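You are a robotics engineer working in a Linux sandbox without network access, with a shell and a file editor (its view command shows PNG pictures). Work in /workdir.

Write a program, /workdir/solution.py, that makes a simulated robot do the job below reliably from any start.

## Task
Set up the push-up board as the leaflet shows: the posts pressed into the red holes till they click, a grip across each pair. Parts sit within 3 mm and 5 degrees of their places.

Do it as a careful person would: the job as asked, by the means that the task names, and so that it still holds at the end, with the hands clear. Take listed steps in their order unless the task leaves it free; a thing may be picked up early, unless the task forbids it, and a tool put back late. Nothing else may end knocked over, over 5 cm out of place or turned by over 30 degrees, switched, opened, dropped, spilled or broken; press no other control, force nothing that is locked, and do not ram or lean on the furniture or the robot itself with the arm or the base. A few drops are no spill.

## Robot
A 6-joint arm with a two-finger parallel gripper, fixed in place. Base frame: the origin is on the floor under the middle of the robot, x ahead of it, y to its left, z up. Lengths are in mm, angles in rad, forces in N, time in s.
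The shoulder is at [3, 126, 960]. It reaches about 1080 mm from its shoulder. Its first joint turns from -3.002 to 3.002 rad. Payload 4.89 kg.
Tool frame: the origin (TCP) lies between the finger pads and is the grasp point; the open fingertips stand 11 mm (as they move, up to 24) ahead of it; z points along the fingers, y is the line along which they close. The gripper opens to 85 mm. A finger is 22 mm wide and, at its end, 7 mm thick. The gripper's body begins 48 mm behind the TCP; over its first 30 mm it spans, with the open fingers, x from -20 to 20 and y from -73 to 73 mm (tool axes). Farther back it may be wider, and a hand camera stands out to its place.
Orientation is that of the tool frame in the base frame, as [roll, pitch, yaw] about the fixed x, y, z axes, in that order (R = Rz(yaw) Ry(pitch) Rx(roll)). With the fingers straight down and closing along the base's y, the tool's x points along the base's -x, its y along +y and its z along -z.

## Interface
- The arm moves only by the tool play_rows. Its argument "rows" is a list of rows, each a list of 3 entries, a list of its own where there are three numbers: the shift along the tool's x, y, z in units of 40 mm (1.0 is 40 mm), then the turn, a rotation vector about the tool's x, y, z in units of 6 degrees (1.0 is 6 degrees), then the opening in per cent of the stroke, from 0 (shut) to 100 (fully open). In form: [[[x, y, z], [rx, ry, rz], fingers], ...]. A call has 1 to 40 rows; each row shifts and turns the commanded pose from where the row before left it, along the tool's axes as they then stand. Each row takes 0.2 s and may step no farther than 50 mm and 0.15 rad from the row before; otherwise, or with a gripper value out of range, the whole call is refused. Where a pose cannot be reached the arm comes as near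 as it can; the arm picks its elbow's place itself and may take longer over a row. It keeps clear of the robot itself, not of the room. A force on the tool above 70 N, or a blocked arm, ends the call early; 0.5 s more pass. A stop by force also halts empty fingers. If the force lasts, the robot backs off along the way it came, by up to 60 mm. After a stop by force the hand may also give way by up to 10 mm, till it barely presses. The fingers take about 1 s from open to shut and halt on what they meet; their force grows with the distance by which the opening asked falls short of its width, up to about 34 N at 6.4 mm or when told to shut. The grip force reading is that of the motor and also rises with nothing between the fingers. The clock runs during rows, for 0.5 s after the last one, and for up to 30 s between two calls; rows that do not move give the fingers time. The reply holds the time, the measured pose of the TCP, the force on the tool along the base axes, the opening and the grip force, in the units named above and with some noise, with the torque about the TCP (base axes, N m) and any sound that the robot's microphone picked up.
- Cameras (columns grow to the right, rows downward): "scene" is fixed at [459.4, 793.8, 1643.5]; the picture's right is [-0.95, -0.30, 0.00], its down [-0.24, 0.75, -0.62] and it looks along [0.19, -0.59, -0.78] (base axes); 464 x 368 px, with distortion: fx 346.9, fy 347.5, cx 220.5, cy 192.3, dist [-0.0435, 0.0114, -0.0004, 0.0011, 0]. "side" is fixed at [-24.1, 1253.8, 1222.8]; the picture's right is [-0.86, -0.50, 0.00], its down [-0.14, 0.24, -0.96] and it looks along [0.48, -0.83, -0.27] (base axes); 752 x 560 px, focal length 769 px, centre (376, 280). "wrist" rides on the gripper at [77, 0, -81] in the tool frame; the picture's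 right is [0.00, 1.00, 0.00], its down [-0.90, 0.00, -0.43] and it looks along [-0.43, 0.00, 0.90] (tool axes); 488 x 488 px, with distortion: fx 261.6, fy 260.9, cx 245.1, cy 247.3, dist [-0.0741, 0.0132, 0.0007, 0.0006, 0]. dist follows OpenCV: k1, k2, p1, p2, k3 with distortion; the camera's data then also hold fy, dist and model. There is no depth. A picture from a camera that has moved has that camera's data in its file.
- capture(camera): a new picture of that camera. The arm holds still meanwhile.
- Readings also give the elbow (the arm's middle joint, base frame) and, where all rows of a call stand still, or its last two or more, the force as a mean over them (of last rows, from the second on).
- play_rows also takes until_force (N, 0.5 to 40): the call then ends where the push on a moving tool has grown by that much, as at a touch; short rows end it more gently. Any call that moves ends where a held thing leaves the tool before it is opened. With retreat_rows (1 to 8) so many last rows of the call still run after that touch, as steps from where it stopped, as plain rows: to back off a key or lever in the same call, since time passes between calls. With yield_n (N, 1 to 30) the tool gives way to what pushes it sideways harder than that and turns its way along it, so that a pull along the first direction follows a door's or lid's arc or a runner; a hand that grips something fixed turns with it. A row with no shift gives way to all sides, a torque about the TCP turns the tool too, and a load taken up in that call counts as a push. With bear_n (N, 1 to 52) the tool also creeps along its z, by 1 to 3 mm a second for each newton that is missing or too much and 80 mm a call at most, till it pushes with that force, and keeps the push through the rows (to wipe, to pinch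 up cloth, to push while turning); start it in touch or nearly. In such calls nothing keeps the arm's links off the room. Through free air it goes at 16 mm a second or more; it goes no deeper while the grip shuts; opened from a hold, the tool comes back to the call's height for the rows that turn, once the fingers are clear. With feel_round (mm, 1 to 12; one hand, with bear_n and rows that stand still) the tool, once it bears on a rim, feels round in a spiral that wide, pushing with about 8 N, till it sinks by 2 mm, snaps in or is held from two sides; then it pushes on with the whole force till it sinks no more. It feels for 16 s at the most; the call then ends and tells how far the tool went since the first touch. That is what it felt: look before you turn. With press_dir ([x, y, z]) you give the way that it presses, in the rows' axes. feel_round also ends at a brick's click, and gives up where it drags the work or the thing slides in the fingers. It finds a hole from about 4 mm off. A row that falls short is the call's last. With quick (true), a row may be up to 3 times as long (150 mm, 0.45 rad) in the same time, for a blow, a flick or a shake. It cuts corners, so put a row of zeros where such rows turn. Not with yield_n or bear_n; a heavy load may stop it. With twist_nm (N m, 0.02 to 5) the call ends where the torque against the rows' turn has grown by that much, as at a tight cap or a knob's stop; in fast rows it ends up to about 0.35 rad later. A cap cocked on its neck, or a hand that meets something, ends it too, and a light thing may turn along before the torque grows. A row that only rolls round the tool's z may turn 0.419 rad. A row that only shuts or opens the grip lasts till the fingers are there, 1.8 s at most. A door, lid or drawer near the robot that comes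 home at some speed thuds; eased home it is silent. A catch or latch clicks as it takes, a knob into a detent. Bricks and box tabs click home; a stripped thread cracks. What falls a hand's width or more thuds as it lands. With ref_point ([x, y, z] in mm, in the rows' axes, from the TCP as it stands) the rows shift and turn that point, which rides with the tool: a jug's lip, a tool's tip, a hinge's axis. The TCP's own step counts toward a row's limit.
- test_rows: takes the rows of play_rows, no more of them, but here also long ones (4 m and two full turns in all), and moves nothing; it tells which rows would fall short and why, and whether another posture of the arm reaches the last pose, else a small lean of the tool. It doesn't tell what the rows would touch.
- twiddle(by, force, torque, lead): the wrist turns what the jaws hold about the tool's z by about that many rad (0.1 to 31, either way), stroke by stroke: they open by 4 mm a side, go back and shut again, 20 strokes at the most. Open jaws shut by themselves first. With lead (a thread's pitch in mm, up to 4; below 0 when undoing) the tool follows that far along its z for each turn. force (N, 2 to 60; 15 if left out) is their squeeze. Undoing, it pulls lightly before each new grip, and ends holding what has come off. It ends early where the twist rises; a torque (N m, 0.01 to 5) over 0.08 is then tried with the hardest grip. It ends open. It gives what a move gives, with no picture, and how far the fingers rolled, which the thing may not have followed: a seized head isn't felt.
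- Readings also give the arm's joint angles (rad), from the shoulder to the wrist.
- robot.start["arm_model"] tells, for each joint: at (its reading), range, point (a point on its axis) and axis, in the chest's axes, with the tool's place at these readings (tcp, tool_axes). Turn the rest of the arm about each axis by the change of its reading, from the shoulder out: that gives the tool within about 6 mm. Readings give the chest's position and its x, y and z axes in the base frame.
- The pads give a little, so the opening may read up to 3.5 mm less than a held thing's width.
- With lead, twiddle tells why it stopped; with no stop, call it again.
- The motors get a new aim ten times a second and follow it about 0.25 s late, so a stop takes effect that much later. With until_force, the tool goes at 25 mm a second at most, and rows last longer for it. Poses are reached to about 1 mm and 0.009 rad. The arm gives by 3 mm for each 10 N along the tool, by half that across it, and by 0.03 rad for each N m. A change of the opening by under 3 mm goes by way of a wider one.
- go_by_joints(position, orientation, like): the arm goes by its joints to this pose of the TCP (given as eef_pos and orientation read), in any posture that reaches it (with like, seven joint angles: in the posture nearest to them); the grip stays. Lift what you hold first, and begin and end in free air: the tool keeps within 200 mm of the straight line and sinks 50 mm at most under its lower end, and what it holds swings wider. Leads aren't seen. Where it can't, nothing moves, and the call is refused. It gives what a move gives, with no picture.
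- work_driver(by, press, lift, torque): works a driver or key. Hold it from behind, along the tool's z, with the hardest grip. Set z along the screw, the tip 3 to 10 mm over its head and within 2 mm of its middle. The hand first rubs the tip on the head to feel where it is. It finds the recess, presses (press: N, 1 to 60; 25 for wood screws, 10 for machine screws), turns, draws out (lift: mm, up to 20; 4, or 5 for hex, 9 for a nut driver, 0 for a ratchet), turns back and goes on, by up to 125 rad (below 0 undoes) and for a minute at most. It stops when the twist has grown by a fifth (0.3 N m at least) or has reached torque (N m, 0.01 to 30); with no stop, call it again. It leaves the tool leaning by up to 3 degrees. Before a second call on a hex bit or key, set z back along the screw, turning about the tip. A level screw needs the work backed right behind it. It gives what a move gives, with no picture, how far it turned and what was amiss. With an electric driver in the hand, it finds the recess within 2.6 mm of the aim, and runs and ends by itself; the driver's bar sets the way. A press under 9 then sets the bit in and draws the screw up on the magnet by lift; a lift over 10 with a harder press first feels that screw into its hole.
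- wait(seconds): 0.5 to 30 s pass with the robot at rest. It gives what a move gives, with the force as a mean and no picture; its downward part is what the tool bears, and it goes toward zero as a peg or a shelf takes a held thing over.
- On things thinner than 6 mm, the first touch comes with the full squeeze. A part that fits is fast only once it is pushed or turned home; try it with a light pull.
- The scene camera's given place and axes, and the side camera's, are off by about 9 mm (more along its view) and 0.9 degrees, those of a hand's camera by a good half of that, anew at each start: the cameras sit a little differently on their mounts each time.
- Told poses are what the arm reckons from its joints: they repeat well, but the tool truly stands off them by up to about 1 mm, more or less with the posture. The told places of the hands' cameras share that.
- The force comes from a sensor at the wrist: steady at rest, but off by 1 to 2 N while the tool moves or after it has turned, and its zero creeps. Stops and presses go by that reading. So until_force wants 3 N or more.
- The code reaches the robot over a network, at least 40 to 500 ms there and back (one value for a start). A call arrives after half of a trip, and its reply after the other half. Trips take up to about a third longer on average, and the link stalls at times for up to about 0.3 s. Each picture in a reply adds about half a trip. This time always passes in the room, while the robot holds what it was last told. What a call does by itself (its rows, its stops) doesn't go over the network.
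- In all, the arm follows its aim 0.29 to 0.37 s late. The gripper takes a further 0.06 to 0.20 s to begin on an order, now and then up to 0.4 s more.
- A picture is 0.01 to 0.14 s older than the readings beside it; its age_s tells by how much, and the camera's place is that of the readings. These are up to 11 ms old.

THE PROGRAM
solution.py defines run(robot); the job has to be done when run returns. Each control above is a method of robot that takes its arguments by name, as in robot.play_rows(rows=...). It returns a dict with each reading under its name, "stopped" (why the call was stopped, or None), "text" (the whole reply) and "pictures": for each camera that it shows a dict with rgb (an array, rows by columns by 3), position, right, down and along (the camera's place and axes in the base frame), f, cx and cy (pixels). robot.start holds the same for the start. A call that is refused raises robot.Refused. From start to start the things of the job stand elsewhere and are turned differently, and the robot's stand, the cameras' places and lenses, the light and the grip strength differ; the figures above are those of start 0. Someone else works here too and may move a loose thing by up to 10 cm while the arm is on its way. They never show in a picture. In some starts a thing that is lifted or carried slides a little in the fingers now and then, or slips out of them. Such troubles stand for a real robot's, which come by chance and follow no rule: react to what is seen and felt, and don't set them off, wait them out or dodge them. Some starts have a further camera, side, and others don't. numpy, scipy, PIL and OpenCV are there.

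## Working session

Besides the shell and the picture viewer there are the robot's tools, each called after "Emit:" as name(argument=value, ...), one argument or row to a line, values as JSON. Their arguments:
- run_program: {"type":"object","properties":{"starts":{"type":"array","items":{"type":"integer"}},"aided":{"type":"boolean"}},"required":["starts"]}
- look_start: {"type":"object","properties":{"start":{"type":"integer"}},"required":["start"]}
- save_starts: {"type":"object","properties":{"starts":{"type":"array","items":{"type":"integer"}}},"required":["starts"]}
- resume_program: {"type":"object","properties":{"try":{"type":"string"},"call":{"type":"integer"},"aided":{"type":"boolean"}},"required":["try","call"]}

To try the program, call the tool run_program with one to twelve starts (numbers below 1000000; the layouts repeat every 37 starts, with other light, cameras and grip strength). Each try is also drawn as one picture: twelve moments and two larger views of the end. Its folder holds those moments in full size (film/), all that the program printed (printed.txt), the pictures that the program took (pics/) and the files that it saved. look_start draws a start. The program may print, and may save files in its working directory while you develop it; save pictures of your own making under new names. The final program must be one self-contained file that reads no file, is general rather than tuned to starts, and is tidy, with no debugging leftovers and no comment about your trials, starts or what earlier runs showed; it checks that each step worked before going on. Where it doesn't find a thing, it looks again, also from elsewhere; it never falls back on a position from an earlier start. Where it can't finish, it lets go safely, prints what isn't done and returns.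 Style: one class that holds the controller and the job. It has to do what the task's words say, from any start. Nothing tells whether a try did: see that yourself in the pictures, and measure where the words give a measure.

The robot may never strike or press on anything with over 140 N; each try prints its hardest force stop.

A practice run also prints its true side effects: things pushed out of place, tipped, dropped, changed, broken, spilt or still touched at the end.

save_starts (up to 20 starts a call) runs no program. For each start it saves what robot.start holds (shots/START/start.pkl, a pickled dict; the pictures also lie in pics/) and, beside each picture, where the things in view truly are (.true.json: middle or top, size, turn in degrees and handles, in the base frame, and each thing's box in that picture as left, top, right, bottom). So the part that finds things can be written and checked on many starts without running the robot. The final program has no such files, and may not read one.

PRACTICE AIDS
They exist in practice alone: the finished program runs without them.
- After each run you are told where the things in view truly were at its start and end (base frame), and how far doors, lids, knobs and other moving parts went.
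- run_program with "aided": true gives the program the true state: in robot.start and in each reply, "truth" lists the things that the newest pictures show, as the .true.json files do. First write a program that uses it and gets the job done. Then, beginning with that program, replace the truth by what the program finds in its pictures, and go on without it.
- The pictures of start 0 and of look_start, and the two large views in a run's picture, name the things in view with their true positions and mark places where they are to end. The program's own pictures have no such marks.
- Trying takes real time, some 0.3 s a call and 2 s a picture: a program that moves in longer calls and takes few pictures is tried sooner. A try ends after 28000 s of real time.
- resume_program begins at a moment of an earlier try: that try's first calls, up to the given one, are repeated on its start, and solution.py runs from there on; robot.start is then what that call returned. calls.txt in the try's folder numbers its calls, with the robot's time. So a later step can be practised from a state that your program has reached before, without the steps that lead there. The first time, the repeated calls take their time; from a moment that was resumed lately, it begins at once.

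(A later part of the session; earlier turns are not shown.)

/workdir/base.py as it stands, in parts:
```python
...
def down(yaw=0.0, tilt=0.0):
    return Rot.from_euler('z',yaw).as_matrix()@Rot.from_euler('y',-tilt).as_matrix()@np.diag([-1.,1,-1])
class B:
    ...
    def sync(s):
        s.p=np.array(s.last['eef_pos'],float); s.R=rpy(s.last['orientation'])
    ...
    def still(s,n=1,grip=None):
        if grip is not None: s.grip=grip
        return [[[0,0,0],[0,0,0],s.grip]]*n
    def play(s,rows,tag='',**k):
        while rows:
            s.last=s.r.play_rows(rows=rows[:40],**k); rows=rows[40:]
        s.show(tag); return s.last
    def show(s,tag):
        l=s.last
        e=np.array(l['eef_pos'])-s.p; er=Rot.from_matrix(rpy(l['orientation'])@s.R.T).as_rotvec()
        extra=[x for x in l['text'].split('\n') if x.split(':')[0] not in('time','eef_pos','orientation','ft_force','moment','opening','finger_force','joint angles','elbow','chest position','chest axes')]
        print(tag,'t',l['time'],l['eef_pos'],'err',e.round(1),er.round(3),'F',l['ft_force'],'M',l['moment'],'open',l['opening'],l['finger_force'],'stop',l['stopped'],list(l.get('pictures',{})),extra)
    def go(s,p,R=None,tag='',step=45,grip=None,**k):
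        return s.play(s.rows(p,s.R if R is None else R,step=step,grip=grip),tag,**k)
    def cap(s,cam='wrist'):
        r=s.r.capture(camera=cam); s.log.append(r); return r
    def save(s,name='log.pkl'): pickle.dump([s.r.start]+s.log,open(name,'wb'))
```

View /workdir/v/a.png

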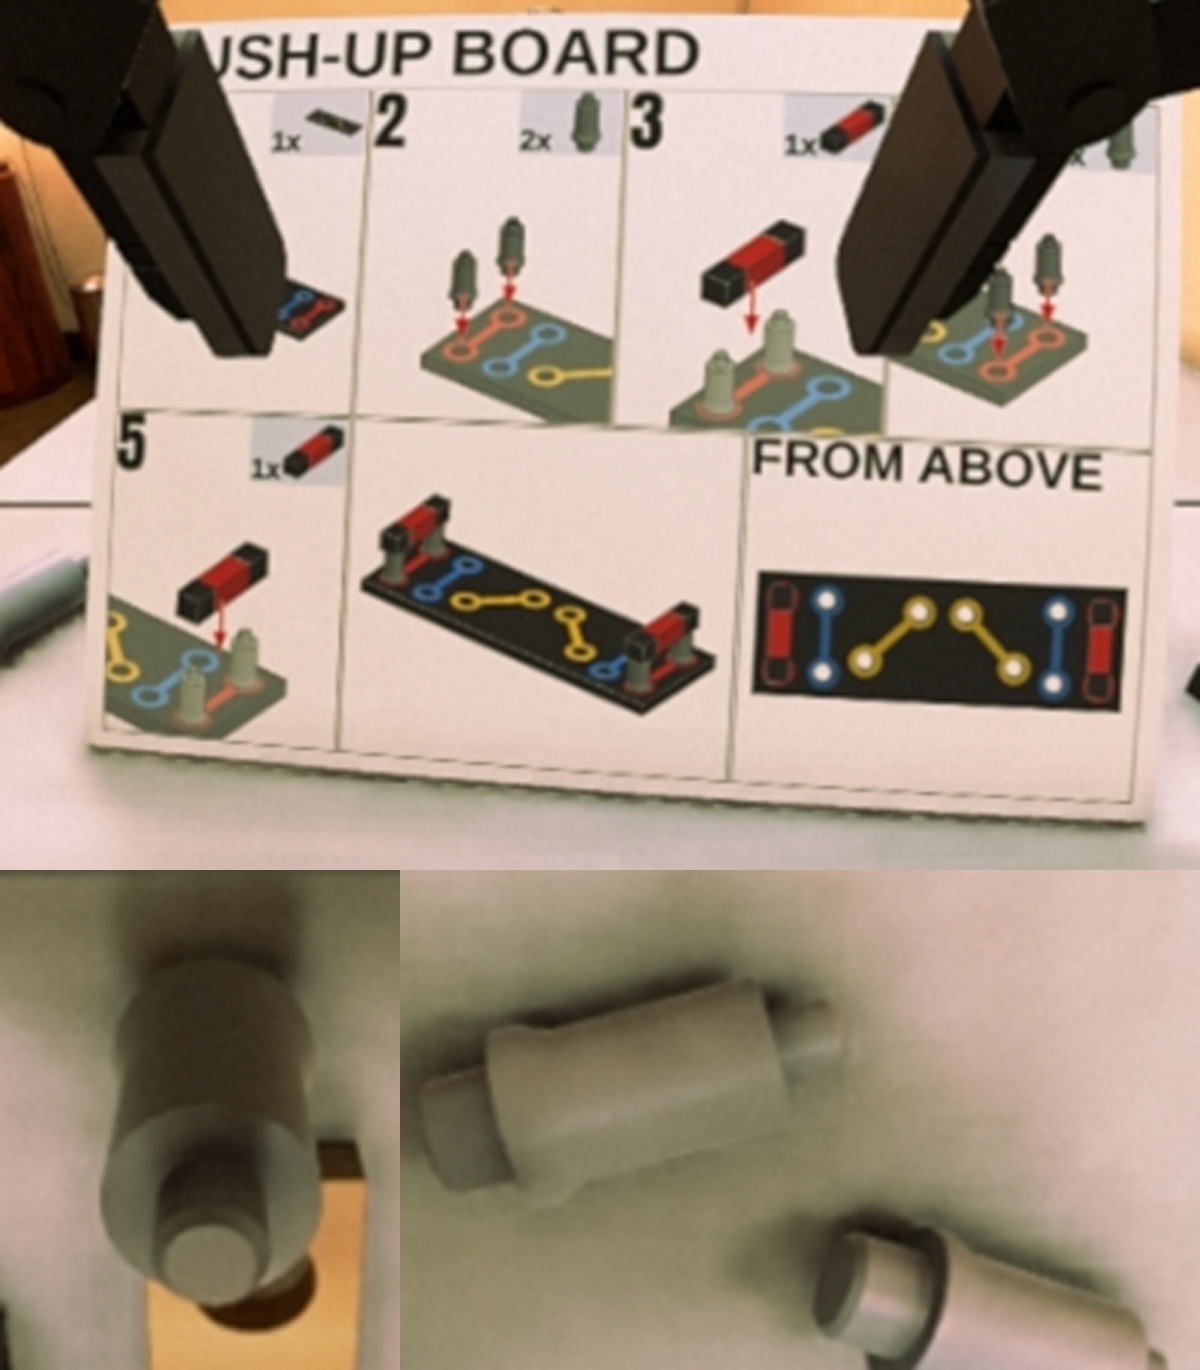

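```bash
cd /workdir; cat > t1.py <<'E'
import pickle, numpy as np, cv2
from scipy.spatial.transform import Rotation as Rot
L=pickle.load(open('runs/004_start11/log.pkl','rb'))
def rays(p,uv):
    K=np.array([[p['f'],0,p['cx']],[0,p.get('fy',p['f']),p['cy']],[0,0,1]])
    n=cv2.undistortPoints(np.array(uv,float).reshape(-1,1,2),K,p.get('dist',np.zeros(5))).reshape(-1,2)
    return np.c_[n,np.ones(len(n))]@np.array([p['right'],p['down'],p['along']])
for r in L:
    p=r['pictures']['wrist']; R=Rot.from_euler('xyz',r['orientation']).as_matrix()
    print((R.T@(p['position']-r['eef_pos'])).round(1), Rot.from_matrix(R.T@np.array([p['right'],p['down'],p['along']]).T).as_rotvec().round(4),p['age_s'],r['time'])
    im=p['rgb'].astype(float); hsv=cv2.cvtColor(p['rgb'],cv2.COLOR_RGB2HSV)
    m=((hsv[...,1]>110)&(hsv[...,2]>110)).astype(np.uint8)
    cs,h=cv2.findContours(m,cv2.RETR_CCOMP,cv2.CHAIN_APPROX_NONE)
    o=[]
    for c,hh in zip(cs,h[0]):
        if hh[3]<0 or len(c)<20: continue
        d=rays(p,c); P=p['position']+d*((764-p['position'][2])/d[:,2])[:,None]
        (x,y),(a,b),_=cv2.fitEllipse(P[:,:2].astype(np.float32))
        if 20<a<35 and b<35:o.append((round(x-530,1),round(y-100,1),round(a),round(b)))
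    print('   ',sorted(o,key=lambda t:t[1]))
E
python3 t1.py; python3 - <<'E'
import pickle, numpy as np
from scipy.spatial.transform import Rotation as Rot
for i in range(0,12):
    r=pickle.load(open(f'/workdir/shots/{i}/start.pkl','rb'))
    p=r['pictures']['wrist']; R=Rot.from_euler('xyz',r['orientation']).as_matrix()
    print((R.T@(p['position']-r['eef_pos'])).round(1), Rot.from_matrix(R.T@np.array([p['right'],p['down'],p['along']]).T).as_rotvec().round(4),p['f'],p['fy'],p['cx'],p['cy'],p['dist'])
E
```

```text
[ 77.7  -0.1 -81.3] [-0.3486 -0.3473  1.5431] 0.054 0.0
    [(-35.0, -111.5, 26, 26), (41.9, -33.2, 26, 27), (-35.4, 112.7, 26, 26), (-57.3, 174.6, 28, 28), (52.1, 175.1, 28, 30), (-56.5, 242.4, 25, 26), (52.3, 242.8, 25, 26), (37.4, 322.9, 26, 27)]
[ 76.3  -0.7 -81.1] [-0.348  -0.3499  1.5416] 261.6 260.9 245.1 247.3 [-0.0741  0.0132  0.0007  0.0006  0.    ]
[ 77.1  -0.1 -81.2] [-0.3505 -0.3493  1.5413] 261.6 260.9 245.1 247.3 [-0.0741  0.0132  0.0007  0.0006  0.    ]
[ 77.3   0.3 -81.3] [-0.349  -0.3477  1.5428] 261.6 260.9 245.1 247.3 [-0.0741  0.0132  0.0007  0.0006  0.    ]
[ 75.7   0.4 -81.3] [-0.3493 -0.3462  1.5403] 261.6 260.9 245.1 247.3 [-0.0741  0.0132  0.0007  0.0006  0.    ]
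[ 75.8   0.7 -81.4] [-0.3475 -0.3495  1.5413] 261.6 260.9 245.1 247.3 [-0.0741  0.0132  0.0007  0.0006  0.    ]
[ 75.9  -0.6 -80.9] [-0.3479 -0.3507  1.5403] 261.6 260.9 245.1 247.3 [-0.0741  0.0132  0.0007  0.0006  0.    ]
[ 77.2   0.7 -81.3] [-0.3472 -0.3499  1.5412] 261.6 260.9 245.1 247.3 [-0.0741  0.0132  0.0007  0.0006  0.    ]
[ 77.2  -0.8 -81.2] [-0.3493 -0.3492  1.5431] 261.6 260.9 245.1 247.3 [-0.0741  0.0132  0.0007  0.0006  0.    ]
[ 76.1  -0.9 -81.1] [-0.3489 -0.3471  1.5419] 261.6 260.9 245.1 247.3 [-0.0741  0.0132  0.0007  0.0006  0.    ]
[ 77.3  -0.7 -81.4] [-0.3482 -0.3486  1.5418] 261.6 260.9 245.1 247.3 [-0.0741  0.0132  0.0007  0.0006  0.    ]
[ 78.1  -0.1 -81.1] [-0.3485 -0.3483  1.5408] 261.6 260.9 245.1 247.3 [-0.0741  0.0132  0.0007  0.0006  0.    ]
[ 77.7  -0.1 -81.3] [-0.3486 -0.3473  1.5431] 261.6 260.9 245.1 247.3 [-0.0741  0.0132  0.0007  0.0006  0.    ]Traceback (most recent call last):
  File "/workdir/t1.py", line 9, in <module>
    p=r['pictures']['wrist']; R=Rot.from_euler('xyz',r['orientation']).as_matrix()
                                                     ~^^^^^^^^^^^^^^^
KeyError: 'orientation'
```

```bash
cd /workdir; python3 - <<'E'
import pickle
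L=pickle.load(open('runs/004_start11/log.pkl','rb'))
r=L[1]; print({k:v for k,v in r.items() if k not in('pictures','truth')}); print({k:v for k,v in r['pictures']['wrist'].items() if k!='rgb'}); print(r['truth'][:2])
E
head -20 runs/004_start11/calls.txt; grep -v "^\[" runs/004_start11/printed.txt | head -12 | cut -c1-330
sed -i "s/^    p=r\['pictures'\]\['wrist'\]; R=.*/    p=r['pictures']['wrist']/; /^    print((R.T/d" t1.py; python3 t1.py
```

```text
{'stopped': None, 'text': 'taken', 'taken': ''}
{'position': array([ 372.4,  299.9, 1181.9]), 'right': array([-4.e-04,  1.e+00,  1.e-03]), 'down': array([0.9031, 0.    , 0.4293]), 'along': array([ 0.4293,  0.001 , -0.9032]), 'f': 261.6, 'cx': 245.1, 'cy': 247.3, 'fy': 260.9, 'dist': array([-0.0741,  0.0132,  0.0007,  0.0006,  0.    ]), 'model': 'radial', 'age_s': 0.043}
[{'name': 'handle grip', 'centre': [437.0, -275.0, 757.0], 'size': [148.0, 34.0, 34.0], 'yaw': 78.0, 'tilt': 0, 'foot_top_z': [740.0, 774.0]}, {'name': 'handle grip', 'centre': [746.0, -267.0, 757.0], 'size': [148.0, 34.0, 34.0], 'yaw': 102.0, 'tilt': 0, 'foot_top_z': [740.0, 774.0]}]
1 1.6 s play_rows
2 1.9 s capture
3 3.4 s play_rows
4 4.6 s play_rows
5 7.1 s play_rows
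6 7.4 s capture
7 9.5 s play_rows
8 13.4 s play_rows
9 13.7 s capture
10 16.3 s play_rows
11 16.6 s capture
12 17.9 s play_rows
13 18.2 s capture
14 21.7 s play_rows
15 22.0 s capture
16 25.7 s play_rows
17 28.2 s play_rows
18 28.5 s capture
19 30.2 s play_rows
20 30.6 s capture
a t 1.6 [450.1, 299.8, 1100.4] err [ 0.1 -0.2  0.4] [0.002 0.002 0.   ] F [-0.6, -0.3, -1.0] M [0.02, -0.08, -0.01] open 85.1 0.0 stop None [] ["joints allow a turn about the tool's z of: [2.618, -3.316]"]
taken
dict_keys(['stopped', 'text', 'taken', 'truth', 'pictures'])
still t 3.4 [449.9, 300.0, 1100.4] err [-0.1  0.   0.4] [-0.     0.    -0.002] F [-0.8, 0.1, -0.4] M [-0.03, -0.11, -0.01] open 85.1 0.1 stop None [] ['mean force: [-0.59, 0.11, -0.59]', "joints allow a turn about the tool's z of: [2.618, -3.316]"]
a2 t 4.6 [449.9, 300.1, 1100.4] err [-0.1  0.1  0.4] [-0.     0.    -0.002] F [-0.7, 0.2, -0.9] M [-0.05, -0.11, 0.0] open 85.1 0.1 stop None [] ['mean force: [-0.75, 0.07, -0.69]', "joints allow a turn about the tool's z of: [2.618, -3.316]"]
leaf t 7.1 [599.5, 99.5, 960.3] err [-0.5 -0.5  0.3] [-0.     0.003 -0.001] F [0.0, -0.2, -1.0] M [0.01, -0.05, 0.0] open 85.1 0.0 stop None [] ["joints allow a turn about the tool's z of: [3.142, -2.967]"]
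up t 9.5 [599.1, 99.8, 1100.3] err [-0.9 -0.2  0.3] [-0.004 -0.002 -0.002] F [0.1, -0.1, -0.8] M [0.02, 0.02, -0.01] open 85.1 0.0 stop None [] ["joints allow a turn about the tool's z of: [2.967, -2.967]"]
p0 t 13.4 [362.2, 429.5, 1000.0] err [ 0.2 -0.5  0. ] [-0.001  0.    -0.002] F [0.1, -0.1, -0.1] M [0.01, 0.02, 0.0] open 85.1 0.1 stop None [] ["joints allow a turn about the tool's z of: [2.269, -3.665]"]
p1 t 16.3 [362.1, 430.3, 900.7] err [0.1 0.3 0.7] [-0.001  0.    -0.002] F [-0.3, -0.5, 0.2] M [0.06, -0.05, 0.01] open 85.1 0.1 stop None [] ["joints allow a turn about the tool's z of: [2.269, -3.665]"]
p2 t 17.9 [362.1, 430.2, 860.1] err [0.1 0.2 0.1] [-0.001  0.002 -0.002] F [-0.3, 0.1, 0.2] M [-0.01, -0.06, 0.02] open 85.1 0.1 stop None [] ["joints allow a turn about the tool's z of: [2.269, -3.665]"]
p3 t 21.7 [362.1, 430.3, 860.3] err [0.1 0.3 0.3] [0.    0.004 0.001] F [-3.7, 0.1, -3.3] M [0.01, -0.52, 0.0] open 85.1 0.0 stop None [] ["joints allow a turn about the tool's z of: [3.84, -2.094]"]
p4 t 25.7 [362.1, 430.1, 1000.7] err [0.1 0.1 0.7] [0.004 0.002 0.   ] F [-0.7, -0.2, -0.8] M [0.02, -0.1, -0.01] open 85.1 0.0 stop None [] ["joints allow a turn about the tool's z of: [2.269, -3.665]"]
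    [(-35.0, -111.5, 26, 26), (41.9, -33.2, 26, 27), (-35.4, 112.7, 26, 26), (-57.3, 174.6, 28, 28), (52.1, 175.1, 28, 30), (-56.5, 242.4, 25, 26), (52.3, 242.8, 25, 26), (37.4, 322.9, 26, 27)]
    [(54.6, -241.8, 26, 26), (-55.1, -175.2, 27, 27), (54.1, -173.9, 26, 27), (-34.2, -113.0, 26, 26), (43.4, -34.9, 26, 26), (43.1, 34.6, 26, 26), (-34.9, 111.7, 25, 26), (-56.7, 174.2, 29, 29), (52.5, 174.4, 29, 32), (-56.2, 242.2, 26, 26), (53.3, 242.3, 25, 26)]
    [(55.2, -177.2, 27, 29), (43.6, -36.7, 27, 27), (43.3, 33.4, 27, 27), (53.5, 174.1, 28, 29)]
    [(42.7, -33.3, 26, 27), (42.5, 36.4, 26, 26), (-34.8, 112.9, 26, 27), (-55.7, 174.7, 27, 27), (-56.0, 242.5, 26, 27), (52.9, 243.0, 26, 26), (87.1, 337.5, 22, 27)]
    [(42.5, 37.1, 25, 27), (-34.4, 113.2, 26, 27), (-55.7, 242.4, 26, 27), (52.8, 243.3, 26, 27), (-49.5, 336.8, 21, 27), (16.7, 336.9, 21, 27), (82.9, 337.3, 24, 26)]
    [(-34.7, 113.5, 26, 27), (52.2, 243.3, 26, 27), (-52.1, 336.7, 24, 26), (13.7, 336.9, 25, 26), (79.9, 337.1, 25, 26)]
    [(-53.9, 244.2, 27, 27), (-46.9, 336.6, 21, 27), (-115.0, 336.8, 23, 26)]
    [(-33.9, 110.0, 26, 27), (54.8, 172.8, 27, 28), (54.6, 241.0, 27, 27), (661.3, 324.0, 21, 24)]
    [(55.3, 241.0, 27, 28), (95.5, 336.0, 24, 25)]
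    [(45.2, -31.3, 26, 27), (44.6, 37.2, 26, 27), (-55.0, 174.2, 27, 27), (95.7, 337.1, 23, 26)]
    [(-52.2, -236.7, 24, 26), (56.9, -235.5, 23, 25), (-52.2, -169.2, 26, 27), (56.0, -168.8, 25, 27), (-32.0, -108.5, 25, 27), (44.2, -31.7, 26, 26), (44.2, 37.4, 26, 27), (-55.3, 175.5, 27, 27), (54.0, 175.6, 27, 27), (-56.0, 242.4, 25, 26), (53.8, 243.1, 26, 27), (-44.6, 337.4, 20, 25), (94.3, 337.5, 20, 23)]
    [(-33.2, 111.1, 27, 27), (-54.7, 173.1, 28, 28), (-54.9, 241.1, 28, 28), (54.8, 241.5, 26, 27), (22.3, 333.7, 21, 28), (-114.2, 333.7, 24, 26), (-45.6, 333.8, 23, 27)]
    [(-56.3, -244.0, 26, 27), (53.3, -243.8, 26, 27), (-56.7, -175.9, 27, 29), (53.2, -175.7, 27, 31), (-35.7, -113.3, 27, 27), (41.9, -35.2, 26, 27)]
    [(-55.4, -244.2, 26, 27), (54.8, -175.6, 28, 30)]
```

```bash
cd /workdir; cat > t2.py <<'E'
import pickle, numpy as np, cv2, sys
from scipy.spatial.transform import Rotation as Rot
from scipy.optimize import least_squares
from scipy.ndimage import map_coordinates
L=pickle.load(open('runs/004_start11/log.pkl','rb'))
P=[r['pictures']['wrist'] for r in L]
def cam(p,c):
    A=np.array([p['right'],p['down'],p['along']]).T
    u,_,vt=np.linalg.svd(A); A=u@vt
    return p['position']+A@c[:3], A@Rot.from_rotvec(c[3:6]).as_matrix()
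def proj(p,c,X):
    o,A=cam(p,c); q=(X-o)@A; x,y=q[...,0]/q[...,2],q[...,1]/q[...,2]; r2=x*x+y*y; k1,k2,p1,p2,_=p['dist']
    g=1+k1*r2+k2*r2*r2
    return np.stack([p['cx']+p['f']*(x*g+2*p1*x*y+p2*(r2+2*x*x)),p['cy']+p['fy']*(y*g+p1*(r2+2*y*y)+2*p2*x*y)],-1)
def norm(p,uv):
    K=np.array([[p['f'],0,p['cx']],[0,p.get('fy',p['f']),p['cy']],[0,0,1]])
    n=cv2.undistortPointsIter(np.array(uv,float).reshape(-1,1,2),K,p['dist'],None,None,(3,30,1e-9)).reshape(-1,2)
    return np.c_[n,np.ones(len(n))]
H=np.array([(x,s*y) for s in(1,-1) for x,y in((-55,242.5),(55,242.5),(-55,175),(55,175),(-35,112.5),(43,35))])+[530,100]
obs=[]
c=np.zeros(6)
for vi,p in enumerate(P):
    V=cv2.GaussianBlur(p['rgb'].max(2).astype(np.float32),(0,0),0.6); C=np.ptp(p['rgb'],axis=2).astype(np.float32)
    for hi,h in enumerate(H):
        a=np.linspace(0,2*np.pi,48,endpoint=False); rr=np.arange(16,33,0.25)
        X=np.stack([h[0]+np.cos(a)[:,None]*rr,h[1]+np.sin(a)[:,None]*rr,np.full((48,len(rr)),764.)],-1)
        uv=proj(p,c,X)
        if uv.min()<2 or uv.max()>485: continue
        pr=map_coordinates(V,[uv[...,1],uv[...,0]],order=3); ch=map_coordinates(C,[uv[...,1],uv[...,0]],order=1)
        g=-np.gradient(pr,axis=1); k=g.argmax(1)
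        ok=(pr[:,:20].max(1)-pr[:,-4:].mean(1)>60)&(ch[:,:20].max(1)>80)&(k>2)&(k<len(rr)-3)&(pr[:,-1]>35)
        if ok.sum()<32: continue
        obs.append((vi,hi,norm(p,uv[np.arange(48),k][ok])))
print(len(obs))
def res(x,show=False):
    c=x[:6]; z=x[6]; r=x[7:10]; Hh=x[10:].reshape(-1,2); out=[]
    for vi,hi,n in obs:
        o,A=cam(P[vi],c); d=n@A.T; t=(z-o[2])/d[:,2]; X=o+d*t[:,None]
        e=np.linalg.norm(X[:,:2]-Hh[hi],axis=1)-r[(hi%6)//2]
        out.append(e/t*261)
        if show:
            u=(X[:,:2]-Hh[hi]); u/=np.linalg.norm(u,axis=1)[:,None]
            print(vi,hi,np.linalg.lstsq(np.c_[u,np.ones(len(u))],e,rcond=None)[0].round(2),end=' | ')
    return np.concatenate(out)
x0=np.r_[np.zeros(6),764,24,24,24,H.ravel()]
s=least_squares(res,x0,loss='soft_l1',f_scale=0.3,x_scale='jac')
print(s.x[:10].round(4)); print((s.x[10:].reshape(-1,2)-[530,100]).round(2)); print(np.median(abs(s.fun)))
res(s.x,True)
E
python3 t2.py
```

```text
52
[ 2.061300e+00 -1.965960e+01  3.674650e+01 -6.200000e-03 -3.200000e-03
  2.900000e-03  7.228812e+02  2.454150e+01  2.435820e+01  2.464110e+01]
[[ -55.91  242.91]
 [  54.06  242.79]
 [ -55.88  174.86]
 [  54.1   174.83]
 [ -34.63  112.63]
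 [  43.25   34.86]
 [ -55.87 -242.55]
 [  54.06 -242.68]
 [ -55.91 -174.72]
 [  54.2  -174.69]
 [ -34.67 -112.38]
 [  43.07  -35.06]]
0.1495626559974194
0 0 [-0.23 -0.15  0.05] | 0 1 [-0.73 -0.14  0.35] | 0 2 [ 0.03 -0.14  0.14] | 0 3 [-0.58 -0.11  0.1 ] | 0 4 [-0.04 -0.24  0.26] | 0 11 [-0.59  0.03  0.08] | 1 0 [ 0.5  -0.16  0.24] | 1 1 [0.15 0.03 0.29] | 1 2 [ 0.05 -0.05  0.01] | 1 3 [ 0.12  0.08 -0.1 ] | 1 4 [-0.01  0.1  -0.07] | 1 5 [-0.03  0.08  0.07] | 1 8 [ 0.17 -0.09  0.2 ] | 1 9 [ 0.04 -0.23  0.3 ] | 1 10 [ 0.13 -0.33  0.14] | 1 11 [ 0.29 -0.04  0.01] | 3 0 [ 0.15 -0.06  0.18] | 3 1 [-0.09 -0.03  0.28] | 3 2 [0.3  0.02 0.29] | 3 4 [-0.08  0.01  0.01] | 3 5 [-0.21  0.19  0.13] | 3 11 [0.03 0.06 0.17] | 4 0 [ 0.18  1.09 -0.42] | 4 1 [-0.14  0.09  0.25] | 4 4 [ 0.29 -0.14  0.23] | 5 1 [-0.39  0.03  0.26] | 6 0 [-0.15  0.03 -0.2 ] | 7 1 [-0.08 -0.15 -0.04] | 7 3 [ 0.05 -0.06 -0.08] | 9 5 [ 0.1  -0.39  0.09] | 9 11 [-0.21 -1.58  0.83] | 10 0 [ 0.11 -0.04  0.34] | 10 1 [0.12 0.25 0.13] | 10 2 [0.09 0.21 0.16] | 10 3 [0.04 0.35 0.14] | 10 5 [-0.01  0.53  0.15] | 10 6 [ 0.02 -0.31  1.13] | 10 8 [-0.13 -0.23  0.7 ] | 10 9 [-0.19  0.08  0.59] | 10 10 [ 0.06 -0.04  0.4 ] | 10 11 [0.12 0.31 0.11] | 11 0 [ 0.06 -0.05 -0.25] | 11 1 [ 0.2   0.02 -0.06] | 11 2 [ 0.09 -0.04 -0.2 ] | 11 3 [ 0.45  1.11 -0.82] | 11 4 [ 0.2  -0.12 -0.17] | 12 6 [-0.13 -0.16  0.07] | 12 7 [-0.03  0.    0.1 ] | 12 8 [-0.01  0.08  0.01] | 12 9 [-0.16  0.1   0.16] | 12 10 [0.15 0.49 0.17] | 13 6 [ 0.07  0.09 -0.02] | 
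```

```bash
cd /workdir; sed -i "s/'chest position','chest axes')\]/'chest position','chest axes',\"joints allow a turn about the tool's z of\")]/; s/,list(l.get('pictures',{}))//" base.py
cat > ex.py <<'E'
def run(robot):
    b=B(robot)
    def post(px,py,hx,hy,z0=740,slow=True):
        b.go([px,py,900],down(0),'over',grip=70); b.cap()
        b.go([px,py,z0+60],tag='down'); b.cap()
        b.play(b.still(1,0),'close'); b.cap()
        b.go([px,py,920],tag='up'); b.cap()
        b.go([hx,hy,920],tag='carry')
        b.go([hx,hy,832],tag='above'); b.cap(); b.cap('side')
        for z in (826,824,822,820,817,814,811,808,806,804,802,800,798,796,794,792):
            r=b.go([hx,hy,z],tag=f'z{z}')
            if r['stopped'] or r['ft_force'][2]>45: break
        b.cap(); b.cap('side')
        b.sync()
        b.play(b.still(1,70),'open')
        b.go([hx,hy,920],tag='up'); b.cap()
    post(593,475,785,442.7)
    post(587,330,675,442.7)
    b.go([620,-316,950],down(0),'g')
    b.go([620,-316,950],down(np.radians(-89)),'g',grip=80); b.cap()
    b.go([620,-316,830],tag='g'); b.cap()
    b.go([620,-316,768],tag='g'); b.cap()
    b.play(b.still(1,0),'close'); b.cap()
    b.go([620,-316,950],tag='g'); b.cap()
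    b.go([730,442.7,950],down(0),'g'); b.cap(); b.cap('side')
    b.go([730,442.7,870],down(0),'g'); b.cap(); b.cap('side')
    for z in range(866,830,-2):
        r=b.go([730,442.7,z],tag=f'z{z}')
        if r['stopped'] or r['ft_force'][2]>45: break
    b.sync(); b.cap()
    b.play(b.still(1,70),'open')
    b.go([730,442.7,950],tag='up'); b.cap(); b.cap('side')
    b.save()
E
cat base.py ex.py > solution.py
```

```text
(no output)
```

Emit:
run_program(
  starts=[0],
  aided=true,
)

```text
start 0: the program ran to its end; ended at 124 s after 97 calls; force stops 2, the hardest at 98 N; side effects: none; picture: runs/005_start0/film.png
truly, at the start (base frame, mm): handle grip middle [620.0, -316.0, 757.0], turned -89.0 degrees; handle grip middle [881.0, -284.0, 757.0], turned 135.0 degrees; handle post middle [568.0, 554.0, 784.0], turned -153.0 degrees; handle post middle [685.0, 538.0, 789.0], turned -90.0 degrees; handle post middle [587.0, 330.0, 784.0], turned -13.0 degrees; handle post middle [593.0, 475.0, 784.0], turned -76.0 degrees; push-up board middle [730.0, 200.0, 752.0], turned -90.0 degrees
truly, at the end (base frame, mm): handle grip middle [693.0, -356.0, 757.0], turned -87.0 degrees; handle grip middle [881.0, -284.0, 757.0], turned 135.0 degrees; handle post middle [568.0, 554.0, 784.0], turned -153.0 degrees; handle post middle [685.0, 538.0, 789.0], turned -90.0 degrees; handle post middle [690.0, 474.0, 790.0], turned -10.0 degrees; handle post middle [800.0, 477.0, 790.0], turned -74.0 degrees; push-up board middle [751.0, 233.0, 752.0], turned -89.0 degrees; leaflet middle [993.0, 221.0, 873.0], turned -94.0 degrees
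truly, parts that move: light switch rocker turns from -7 (shut) to 7 (open) degrees: 7 at the start, 7 to 7 on the way, 7 at the end
0.03, 0.04] open 0.0 26.7 stop stopped in row 2: the force on the tool passed its limit at 70 N (the readings are from after the stop); the commanded pose is now the measured one ['stops so far: 2, the hardest at 98 N', 'stopped in row 2: the force on the tool passed its limit at 70 N (the readings are from after the stop); the commanded pose is now the measured one']
z866 t 105.8 [665.3, -59.5, 764.4] err [ -64.7 -502.2 -101.6] [-0.079 -0.043 -0.96 ] F [-2.4, -0.1, 10.4] M [0.32, 0.06, 0.05] open 0.0 27.1 stop None ['stops so far: 2, the hardest at 98 N']
z864 t 107.0 [665.3, -59.6, 764.3] err [ -64.7 -502.3  -99.7] [-0.076 -0.04  -0.96 ] F [-3.9, 3.0, 15.3] M [0.39, 0.15, 0.04] open 0.0 27.0 stop None ['stops so far: 2, the hardest at 98 N']
z862 t 108.2 [665.3, -59.7, 764.3] err [ -64.7 -502.4  -97.7] [-0.076 -0.038 -0.96 ] F [-5.3, 3.6, 20.1] M [0.39, 0.2, 0.06] open 0.0 27.5 stop None ['stops so far: 2, the hardest at 98 N']
z860 t 109.4 [665.3, -59.7, 764.2] err [ -64.7 -502.4  -95.8] [-0.075 -0.037 -0.96 ] F [-6.4, 4.0, 25.1] M [0.45, 0.24, 0.06] open 0.0 26.6 stop None ['stops so far: 2, the hardest at 98 N']
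z858 t 110.6 [665.3, -59.7, 764.2] err [ -64.7 -502.4  -93.8] [-0.075 -0.037 -0.96 ] F [-7.6, 4.2, 29.5] M [0.48, 0.29, 0.07] open 0.0 27.5 stop None ['stops so far: 2, the hardest at 98 N']
z856 t 111.8 [665.4, -59.7, 764.2] err [ -64.6 -502.4  -91.8] [-0.074 -0.035 -0.96 ] F [-8.8, 4.6, 34.5] M [0.5, 0.36, 0.07] open 0.0 27.3 stop None ['stops so far: 2, the hardest at 98 N']
z854 t 113.0 [665.4, -59.7, 764.2] err [ -64.6 -502.4  -89.8] [-0.074 -0.035 -0.96 ] F [-9.8, 4.4, 39.1] M [0.61, 0.42, 0.07] open 0.0 27.5 stop None ['stops so far: 2, the hardest at 98 N']
z852 t 114.2 [665.4, -59.8, 764.1] err [ -64.6 -502.5  -87.9] [-0.072 -0.034 -0.96 ] F [-11.0, 5.0, 43.7] M [0.6, 0.48, 0.07] open 0.0 27.0 stop None ['stops so far: 2, the hardest at 98 N']
z850 t 115.4 [665.4, -59.8, 764.1] err [ -64.6 -502.5  -85.9] [-0.069 -0.031 -0.957] F [-12.9, 7.6, 48.8] M [0.7, 0.56, 0.08] open 0.0 27.1 stop None ['stops so far: 2, the hardest at 98 N']
open t 119.0 [665.1, -68.1, 763.9] err [-0.3 -8.3 -0.2] [-0.002  0.011 -0.02 ] F [-1.9, -22.9, -0.7] M [0.23, 0.0, -0.38] open 60.1 0.2 stop None ['mean force: [-5.33, -19.56, -0.7]', 'stops so far: 2, the hardest at 98 N']
up t 122.4 [729.4, 444.1, 922.4] err [ -0.6   1.4 -27.6] [-0.019 -0.005 -0.005] F [-0.3, -0.5, -0.2] M [0.17, -0.1, 0.04] open 59.7 0.1 stop None ['stops so far: 2, the hardest at 98 N']
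```

```bash
cd /workdir; cut -c1-210 runs/005_start0/printed.txt | head -62
```

```text
over t 1.9 [592.9, 474.9, 899.8] err [-0.1 -0.1 -0.2] [-0.004  0.004 -0.   ] F [-0.7, 0.0, 0.0] M [0.0, -0.11, 0.01] open 59.3 0.1 stop None []
down t 4.0 [593.2, 475.0, 800.2] err [0.2 0.  0.2] [-0.     0.002  0.002] F [-0.2, 0.0, 0.2] M [0.0, -0.04, 0.01] open 59.3 0.0 stop None []
close t 7.0 [593.2, 475.0, 800.1] err [0.2 0.  0.1] [-0.     0.002 -0.   ] F [-0.4, 0.1, 0.3] M [-0.02, -0.07, 0.01] open 35.5 32.9 stop None ['mean force: [-0.56, 0.19, 0.3]']
up t 9.1 [593.0, 474.9, 920.0] err [ 0.  -0.1  0. ] [-0.     0.002 -0.   ] F [-1.1, -0.1, -0.3] M [0.01, -0.16, -0.01] open 35.5 32.9 stop None []
carry t 11.6 [784.7, 441.8, 920.4] err [-0.3 -0.9  0.4] [-0.     0.002 -0.   ] F [-0.3, -0.1, -0.1] M [0.02, -0.05, 0.0] open 35.5 32.8 stop None []
above t 13.0 [785.7, 442.3, 832.2] err [ 0.7 -0.4  0.2] [-0.     0.002 -0.   ] F [0.0, 0.5, -0.3] M [-0.08, -0.01, 0.01] open 35.5 33.4 stop None []
z826 t 15.3 [785.6, 442.2, 826.0] err [ 0.6 -0.5  0. ] [-0.     0.002 -0.   ] F [-0.1, 0.0, -0.3] M [0.01, -0.02, 0.01] open 35.5 32.2 stop None []
z824 t 16.6 [785.4, 442.2, 824.0] err [ 0.4 -0.5  0. ] [-0.     0.002 -0.   ] F [-0.3, 0.1, -0.2] M [0.0, -0.05, 0.01] open 35.5 32.7 stop None []
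z822 t 17.8 [785.3, 442.4, 822.2] err [ 0.3 -0.3  0.2] [-0.     0.002 -0.   ] F [-0.9, 1.0, 0.3] M [-0.08, -0.11, 0.02] open 35.5 33.1 stop None []
z820 t 19.1 [785.6, 442.5, 820.0] err [ 0.6 -0.2  0. ] [ 0.002  0.002 -0.   ] F [-0.4, 0.8, -0.1] M [-0.01, -0.04, 0.01] open 35.5 32.7 stop None []
z817 t 20.3 [785.5, 442.4, 817.2] err [ 0.5 -0.3  0.2] [-0.     0.002 -0.   ] F [-0.4, 0.4, -0.2] M [-0.01, -0.07, 0.02] open 35.5 32.6 stop None []
z814 t 21.5 [785.5, 442.6, 814.5] err [ 0.5 -0.1  0.5] [-0.     0.002 -0.   ] F [-0.6, -0.3, -0.5] M [0.04, -0.08, 0.01] open 35.5 33.0 stop None []
z811 t 22.7 [785.3, 442.3, 811.5] err [ 0.3 -0.4  0.5] [-0.     0.002 -0.   ] F [-0.1, 0.2, 0.1] M [-0.03, -0.02, 0.0] open 35.5 33.1 stop None []
z808 t 23.9 [785.6, 442.5, 808.1] err [ 0.6 -0.2  0.1] [-0.     0.002 -0.   ] F [-0.1, 0.4, -0.4] M [0.01, 0.0, 0.01] open 35.5 33.2 stop None []
z806 t 25.1 [785.4, 442.6, 807.4] err [ 0.4 -0.1  1.4] [-0.     0.002 -0.   ] F [-0.5, 0.0, 2.1] M [0.02, -0.04, 0.01] open 35.5 32.9 stop None []
z804 t 26.3 [785.1, 442.8, 806.3] err [0.1 0.1 2.3] [-0.     0.002 -0.   ] F [-1.4, 1.1, 4.8] M [-0.04, -0.04, 0.0] open 35.5 33.1 stop None ['heard: snap']
z802 t 27.5 [785.0, 442.8, 806.3] err [0.  0.1 4.3] [0.002 0.002 0.002] F [-2.4, 2.0, 8.5] M [-0.05, -0.04, -0.01] open 35.5 32.9 stop None []
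z800 t 28.8 [785.0, 442.8, 806.3] err [0.  0.1 6.3] [0.002 0.002 0.002] F [-3.4, 1.7, 11.8] M [-0.1, 0.0, 0.0] open 35.5 33.1 stop None []
z798 t 30.0 [785.0, 442.8, 806.3] err [0.  0.1 8.3] [0.002 0.    0.002] F [-4.5, 1.0, 15.4] M [-0.07, 0.02, 0.0] open 35.5 33.1 stop None []
z796 t 31.2 [785.1, 442.8, 806.3] err [ 0.1  0.1 10.3] [-0.  0. -0.] F [-5.3, 0.6, 18.9] M [-0.08, 0.05, -0.05] open 35.5 32.9 stop None []
z794 t 32.4 [785.1, 442.8, 806.3] err [ 0.1  0.1 12.3] [-0.001  0.    -0.002] F [-6.4, 0.4, 22.8] M [-0.13, 0.06, -0.09] open 35.5 33.3 stop None []
z792 t 33.6 [785.1, 442.8, 806.3] err [ 0.1  0.1 14.3] [-0.001 -0.002 -0.002] F [-7.6, -0.3, 26.1] M [-0.1, 0.07, -0.08] open 35.5 33.8 stop None []
open t 37.3 [785.1, 442.9, 806.3] err [0.  0.1 0. ] [ 0.     0.002 -0.   ] F [-0.5, 0.2, 0.3] M [-0.04, -0.08, 0.01] open 60.1 0.1 stop None ['mean force: [-0.5, 0.05, 0.48]']
up t 38.9 [785.3, 442.1, 905.7] err [  0.3  -0.6 -14.3] [ 0.     0.002 -0.   ] F [-0.2, -0.1, 0.0] M [0.01, -0.03, -0.01] open 60.1 0.0 stop None []
over t 41.6 [587.1, 328.7, 886.4] err [  0.1  -1.3 -13.6] [ 0.002 -0.002 -0.002] F [-0.3, 0.2, 0.1] M [-0.02, -0.04, 0.0] open 60.1 0.0 stop None []
down t 43.8 [587.0, 328.7, 786.5] err [  0.   -1.3 -13.5] [-0.001  0.002 -0.002] F [-0.4, -0.4, -0.2] M [0.06, -0.07, 0.02] open 60.1 0.0 stop None []
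close t 46.1 [586.9, 328.7, 786.8] err [ -0.1  -1.3 -13.2] [-0.001  0.    -0.002] F [-0.4, 0.1, 1.1] M [0.03, -0.06, 0.01] open 36.7 34.2 stop None ['mean force: [-0.48, -0.02, 0.68]']
up t 48.2 [587.2, 328.6, 906.4] err [  0.2  -1.4 -13.6] [-0.001  0.002 -0.002] F [-0.7, 0.0, -0.2] M [-0.01, -0.08, -0.01] open 36.7 33.7 stop None []
carry t 50.6 [674.4, 442.0, 905.8] err [ -0.6  -0.7 -14.2] [-0.001  0.002 -0.002] F [-0.7, 0.0, -0.3] M [0.01, -0.11, 0.01] open 36.7 33.7 stop None []
above t 52.0 [675.2, 442.0, 818.6] err [  0.2  -0.7 -13.4] [-0.001  0.    -0.002] F [-0.5, -0.2, 0.1] M [0.04, -0.09, 0.02] open 36.7 33.4 stop None []
z826 t 54.2 [674.8, 442.0, 812.1] err [ -0.2  -0.7 -13.9] [-0.001  0.002 -0.002] F [-0.6, -0.3, 0.3] M [0.02, -0.08, 0.02] open 36.7 34.0 stop None []
z824 t 55.4 [675.1, 441.7, 810.1] err [  0.1  -1.  -13.9] [-0.001  0.    -0.002] F [-0.2, 0.0, 0.0] M [0.0, -0.04, 0.02] open 36.7 33.4 stop None []
z822 t 56.6 [675.0, 442.3, 809.0] err [  0.   -0.4 -13. ] [ 0.002 -0.    -0.001] F [-0.8, 0.5, 2.4] M [0.05, -0.04, 0.02] open 36.7 33.7 stop None []
z820 t 57.8 [674.8, 442.3, 806.4] err [ -0.2  -0.4 -13.6] [ 0.002 -0.    -0.002] F [-0.3, 0.5, 0.5] M [0.01, -0.05, 0.02] open 36.7 33.9 stop None []
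z817 t 59.0 [674.8, 442.5, 803.3] err [ -0.2  -0.2 -13.7] [-0.001  0.    -0.002] F [-0.3, -0.2, 0.1] M [0.05, -0.06, 0.02] open 36.7 33.8 stop None []
z814 t 60.3 [674.9, 442.3, 800.6] err [ -0.1  -0.4 -13.4] [-0.001  0.    -0.002] F [-0.2, -0.2, 0.2] M [0.02, -0.04, 0.02] open 36.7 34.1 stop None []
z811 t 61.5 [674.9, 442.2, 797.3] err [ -0.1  -0.5 -13.7] [-0.001  0.    -0.002] F [-0.6, 0.0, 0.2] M [0.0, -0.09, 0.01] open 36.7 33.6 stop None []
z808 t 62.7 [674.8, 442.9, 794.8] err [ -0.2   0.2 -13.2] [ 0.002 -0.    -0.002] F [0.1, 2.1, 0.9] M [0.0, -0.06, 0.0] open 36.3 33.8 stop None ['heard: snap']
z806 t 63.9 [674.8, 442.9, 794.7] err [ -0.2   0.2 -11.3] [ 0.002 -0.    -0.002] F [-1.9, 2.8, 4.6] M [0.04, -0.03, -0.01] open 36.3 33.9 stop None []
z804 t 65.1 [674.8, 442.9, 794.7] err [-0.2  0.2 -9.3] [ 0.002 -0.    -0.002] F [-3.0, 2.2, 8.3] M [0.03, 0.01, -0.01] open 36.3 33.8 stop None []
z802 t 66.3 [674.8, 442.9, 794.7] err [-0.2  0.2 -7.3] [ 0.002 -0.    -0.002] F [-4.1, 1.8, 12.3] M [-0.01, 0.05, -0.01] open 36.3 34.1 stop None []
z800 t 67.6 [674.8, 442.9, 794.7] err [-0.2  0.2 -5.3] [ 0.002 -0.    -0.002] F [-5.2, 1.2, 16.3] M [-0.02, 0.08, -0.01] open 36.3 34.3 stop None []
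z798 t 68.8 [674.8, 442.9, 794.7] err [-0.2  0.2 -3.3] [ 0.002 -0.    -0.002] F [-6.2, 0.8, 20.2] M [-0.07, 0.12, -0.02] open 36.3 34.3 stop None []
z796 t 70.0 [674.8, 442.9, 794.7] err [-0.2  0.2 -1.3] [ 0.002 -0.    -0.002] F [-7.6, 0.2, 24.2] M [-0.07, 0.11, -0.01] open 36.3 33.9 stop None []
z794 t 71.2 [674.8, 442.9, 794.7] err [-0.2  0.2  0.7] [ 0.002 -0.002 -0.002] F [-8.6, -0.4, 28.6] M [-0.1, 0.13, -0.02] open 36.3 34.1 stop None []
z792 t 72.4 [674.8, 442.9, 794.7] err [-0.2  0.2  2.7] [ 0.002 -0.002 -0.002] F [-9.6, -0.8, 32.3] M [-0.12, 0.18, -0.03] open 36.3 33.9 stop None []
open t 75.9 [674.9, 443.0, 794.7] err [0.1 0.1 0. ] [ 0.     0.002 -0.002] F [-0.4, 0.0, 0.1] M [-0.01, -0.06, 0.01] open 59.3 0.0 stop None ['mean force: [-0.56, 0.02, 0.25]']
up t 77.5 [675.3, 442.2, 903.6] err [  0.3  -0.5 -16.4] [-0.     0.    -0.002] F [-0.6, -0.3, 0.4] M [0.03, -0.1, -0.02] open 59.3 0.1 stop None []
g t 83.4 [624.0, -315.2, 935.9] err [  4.    0.8 -14.1] [-0.004  0.002  0.008] F [-0.1, 0.2, 0.3] M [-0.03, -0.02, 0.0] open 59.3 0.0 stop None []
g t 87.7 [624.4, -316.4, 935.8] err [  4.4  -0.4 -14.2] [-0.     0.007  0.007] F [0.9, -0.4, -0.4] M [0.18, 0.06, 0.05] open 68.2 0.1 stop None []
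g t 89.8 [623.7, -316.5, 815.2] err [  3.7  -0.5 -14.8] [-0.     0.007  0.007] F [0.1, -0.6, -0.2] M [0.22, -0.04, 0.05] open 68.2 0.0 stop None []
g t 91.8 [623.7, -317.0, 756.3] err [  3.7  -1.  -11.7] [-0.     0.004  0.007] F [0.4, 0.0, 6.4] M [0.31, -0.09, 0.05] open 68.6 1.6 stop None []
close t 95.5 [624.2, -317.4, 763.7] err [ 4.2 -1.4 -4.3] [-0.004  0.002  0.009] F [-2.8, 1.8, 23.3] M [0.49, 0.09, 0.06] open 0.0 27.6 stop None ['mean force: [-1.2, 1.21, 18.75]']
g t 97.6 [623.1, -316.8, 786.5] err [   3.1   -0.8 -163.5] [-0.009  0.005  0.009] F [0.0, -0.2, 0.7] M [0.18, -0.04, 0.05] open 0.0 27.3 stop stopped in row 3: the held thing left the tool; the commanded pose i
g t 101.2 [665.1, -55.3, 783.7] err [ -64.9 -498.  -166.3] [-0.088 -0.048 -0.956] F [0.1, -6.0, -0.9] M [0.05, -0.04, 0.04] open 0.0 27.3 stop stopped in row 9: the force on the tool passed its limit at 98 N (t
g t 103.5 [665.3, -59.5, 764.5] err [ -64.7 -502.2 -105.5] [-0.08  -0.04  -0.959] F [-1.0, -0.3, 2.4] M [0.24, 0.03, 0.04] open 0.0 26.7 stop stopped in row 2: the force on the tool passed its limit at 70 N (th
z866 t 105.8 [665.3, -59.5, 764.4] err [ -64.7 -502.2 -101.6] [-0.079 -0.043 -0.96 ] F [-2.4, -0.1, 10.4] M [0.32, 0.06, 0.05] open 0.0 27.1 stop None ['stops so far: 2, the hardest at 98 N']
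z864 t 107.0 [665.3, -59.6, 764.3] err [ -64.7 -502.3  -99.7] [-0.076 -0.04  -0.96 ] F [-3.9, 3.0, 15.3] M [0.39, 0.15, 0.04] open 0.0 27.0 stop None ['stops so far: 2, the hardest at 98 N']
z862 t 108.2 [665.3, -59.7, 764.3] err [ -64.7 -502.4  -97.7] [-0.076 -0.038 -0.96 ] F [-5.3, 3.6, 20.1] M [0.39, 0.2, 0.06] open 0.0 27.5 stop None ['stops so far: 2, the hardest at 98 N']
z860 t 109.4 [665.3, -59.7, 764.2] err [ -64.7 -502.4  -95.8] [-0.075 -0.037 -0.96 ] F [-6.4, 4.0, 25.1] M [0.45, 0.24, 0.06] open 0.0 26.6 stop None ['stops so far: 2, the hardest at 98 N']
z858 t 110.6 [665.3, -59.7, 764.2] err [ -64.7 -502.4  -93.8] [-0.075 -0.037 -0.96 ] F [-7.6, 4.2, 29.5] M [0.48, 0.29, 0.07] open 0.0 27.5 stop None ['stops so far: 2, the hardest at 98 N']
z856 t 111.8 [665.4, -59.7, 764.2] err [ -64.6 -502.4  -91.8] [-0.074 -0.035 -0.96 ] F [-8.8, 4.6, 34.5] M [0.5, 0.36, 0.07] open 0.0 27.3 stop None ['stops so far: 2, the hardest at 98 N']
```

View /workdir/runs/005_start0/film.png

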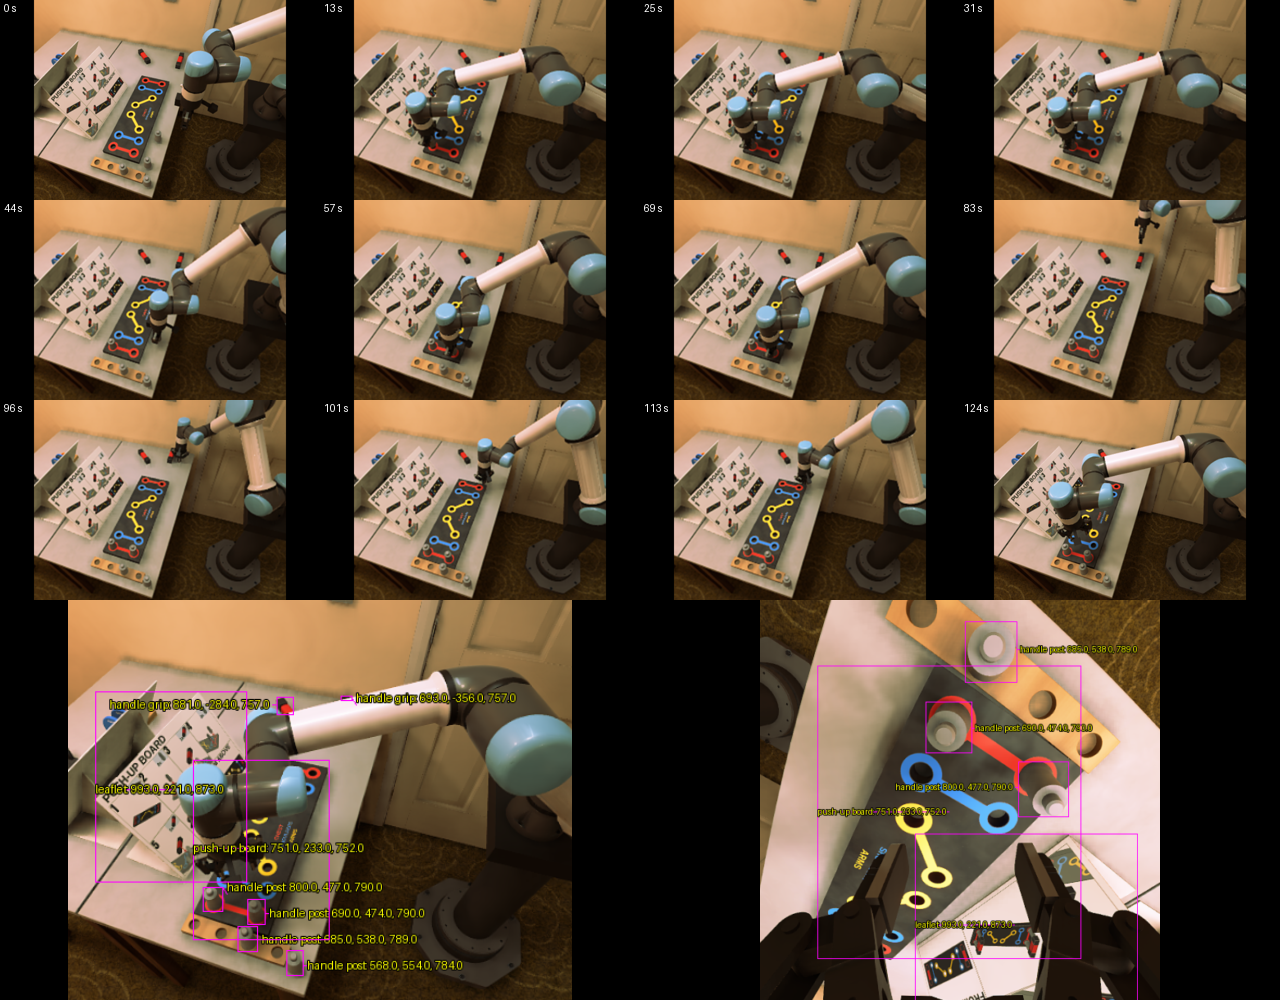

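```bash
cd /workdir; cat > crop.py <<'E'
import cv2, numpy as np
def c(f,x,y,w,h,s,g=1.0):
    im=cv2.imread(f)[y:y+h,x:x+w]
    im=(255*(im/255.)**g).astype(np.uint8)
    im=cv2.resize(im,(int(w*s),int(h*s)),interpolation=cv2.INTER_CUBIC)
    cv2.putText(im,f.split('/')[-1][:3],(4,18),0,0.6,(0,255,255),2)
    return im
E
python3 -c "
from crop import *
import glob
f=sorted(glob.glob('runs/005_start0/pics/*wrist.png')); print([x[-13:-10] for x in f])
a=np.hstack([c(x,125,170,240,300,1.7,0.7) for x in (f[2],f[3],f[4],f[5])])
cv2.imwrite('v/a.png',a)
"; sed -n 54,56p runs/005_start0/printed.txt | cut -c150-700
```

```text
['000', '002', '004', '007', '009', '013', '034', '039', '041', '044', '046', '048', '052', '073', '078', '082', '085', '087', '090', '092', '095', '098', '111', '115']
 in row 3: the held thing left the tool; the commanded pose is now the measured one ['stopped in row 3: the held thing left the tool; the commanded pose is now the measured one']
d in row 9: the force on the tool passed its limit at 98 N (the readings are from after the stop); the commanded pose is now the measured one ['stops so far: 1, the hardest at 98 N', 'stopped in row 9: the force on the tool passed its limit at 98 N (the readings are from after the stop); the commanded pose is now the measured one']
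 in row 2: the force on the tool passed its limit at 70 N (the readings are from after the stop); the commanded pose is now the measured one ['stops so far: 2, the hardest at 98 N', 'stopped in row 2: the force on the tool passed its limit at 70 N (the readings are from after the stop); the commanded pose is now the measured one']
```

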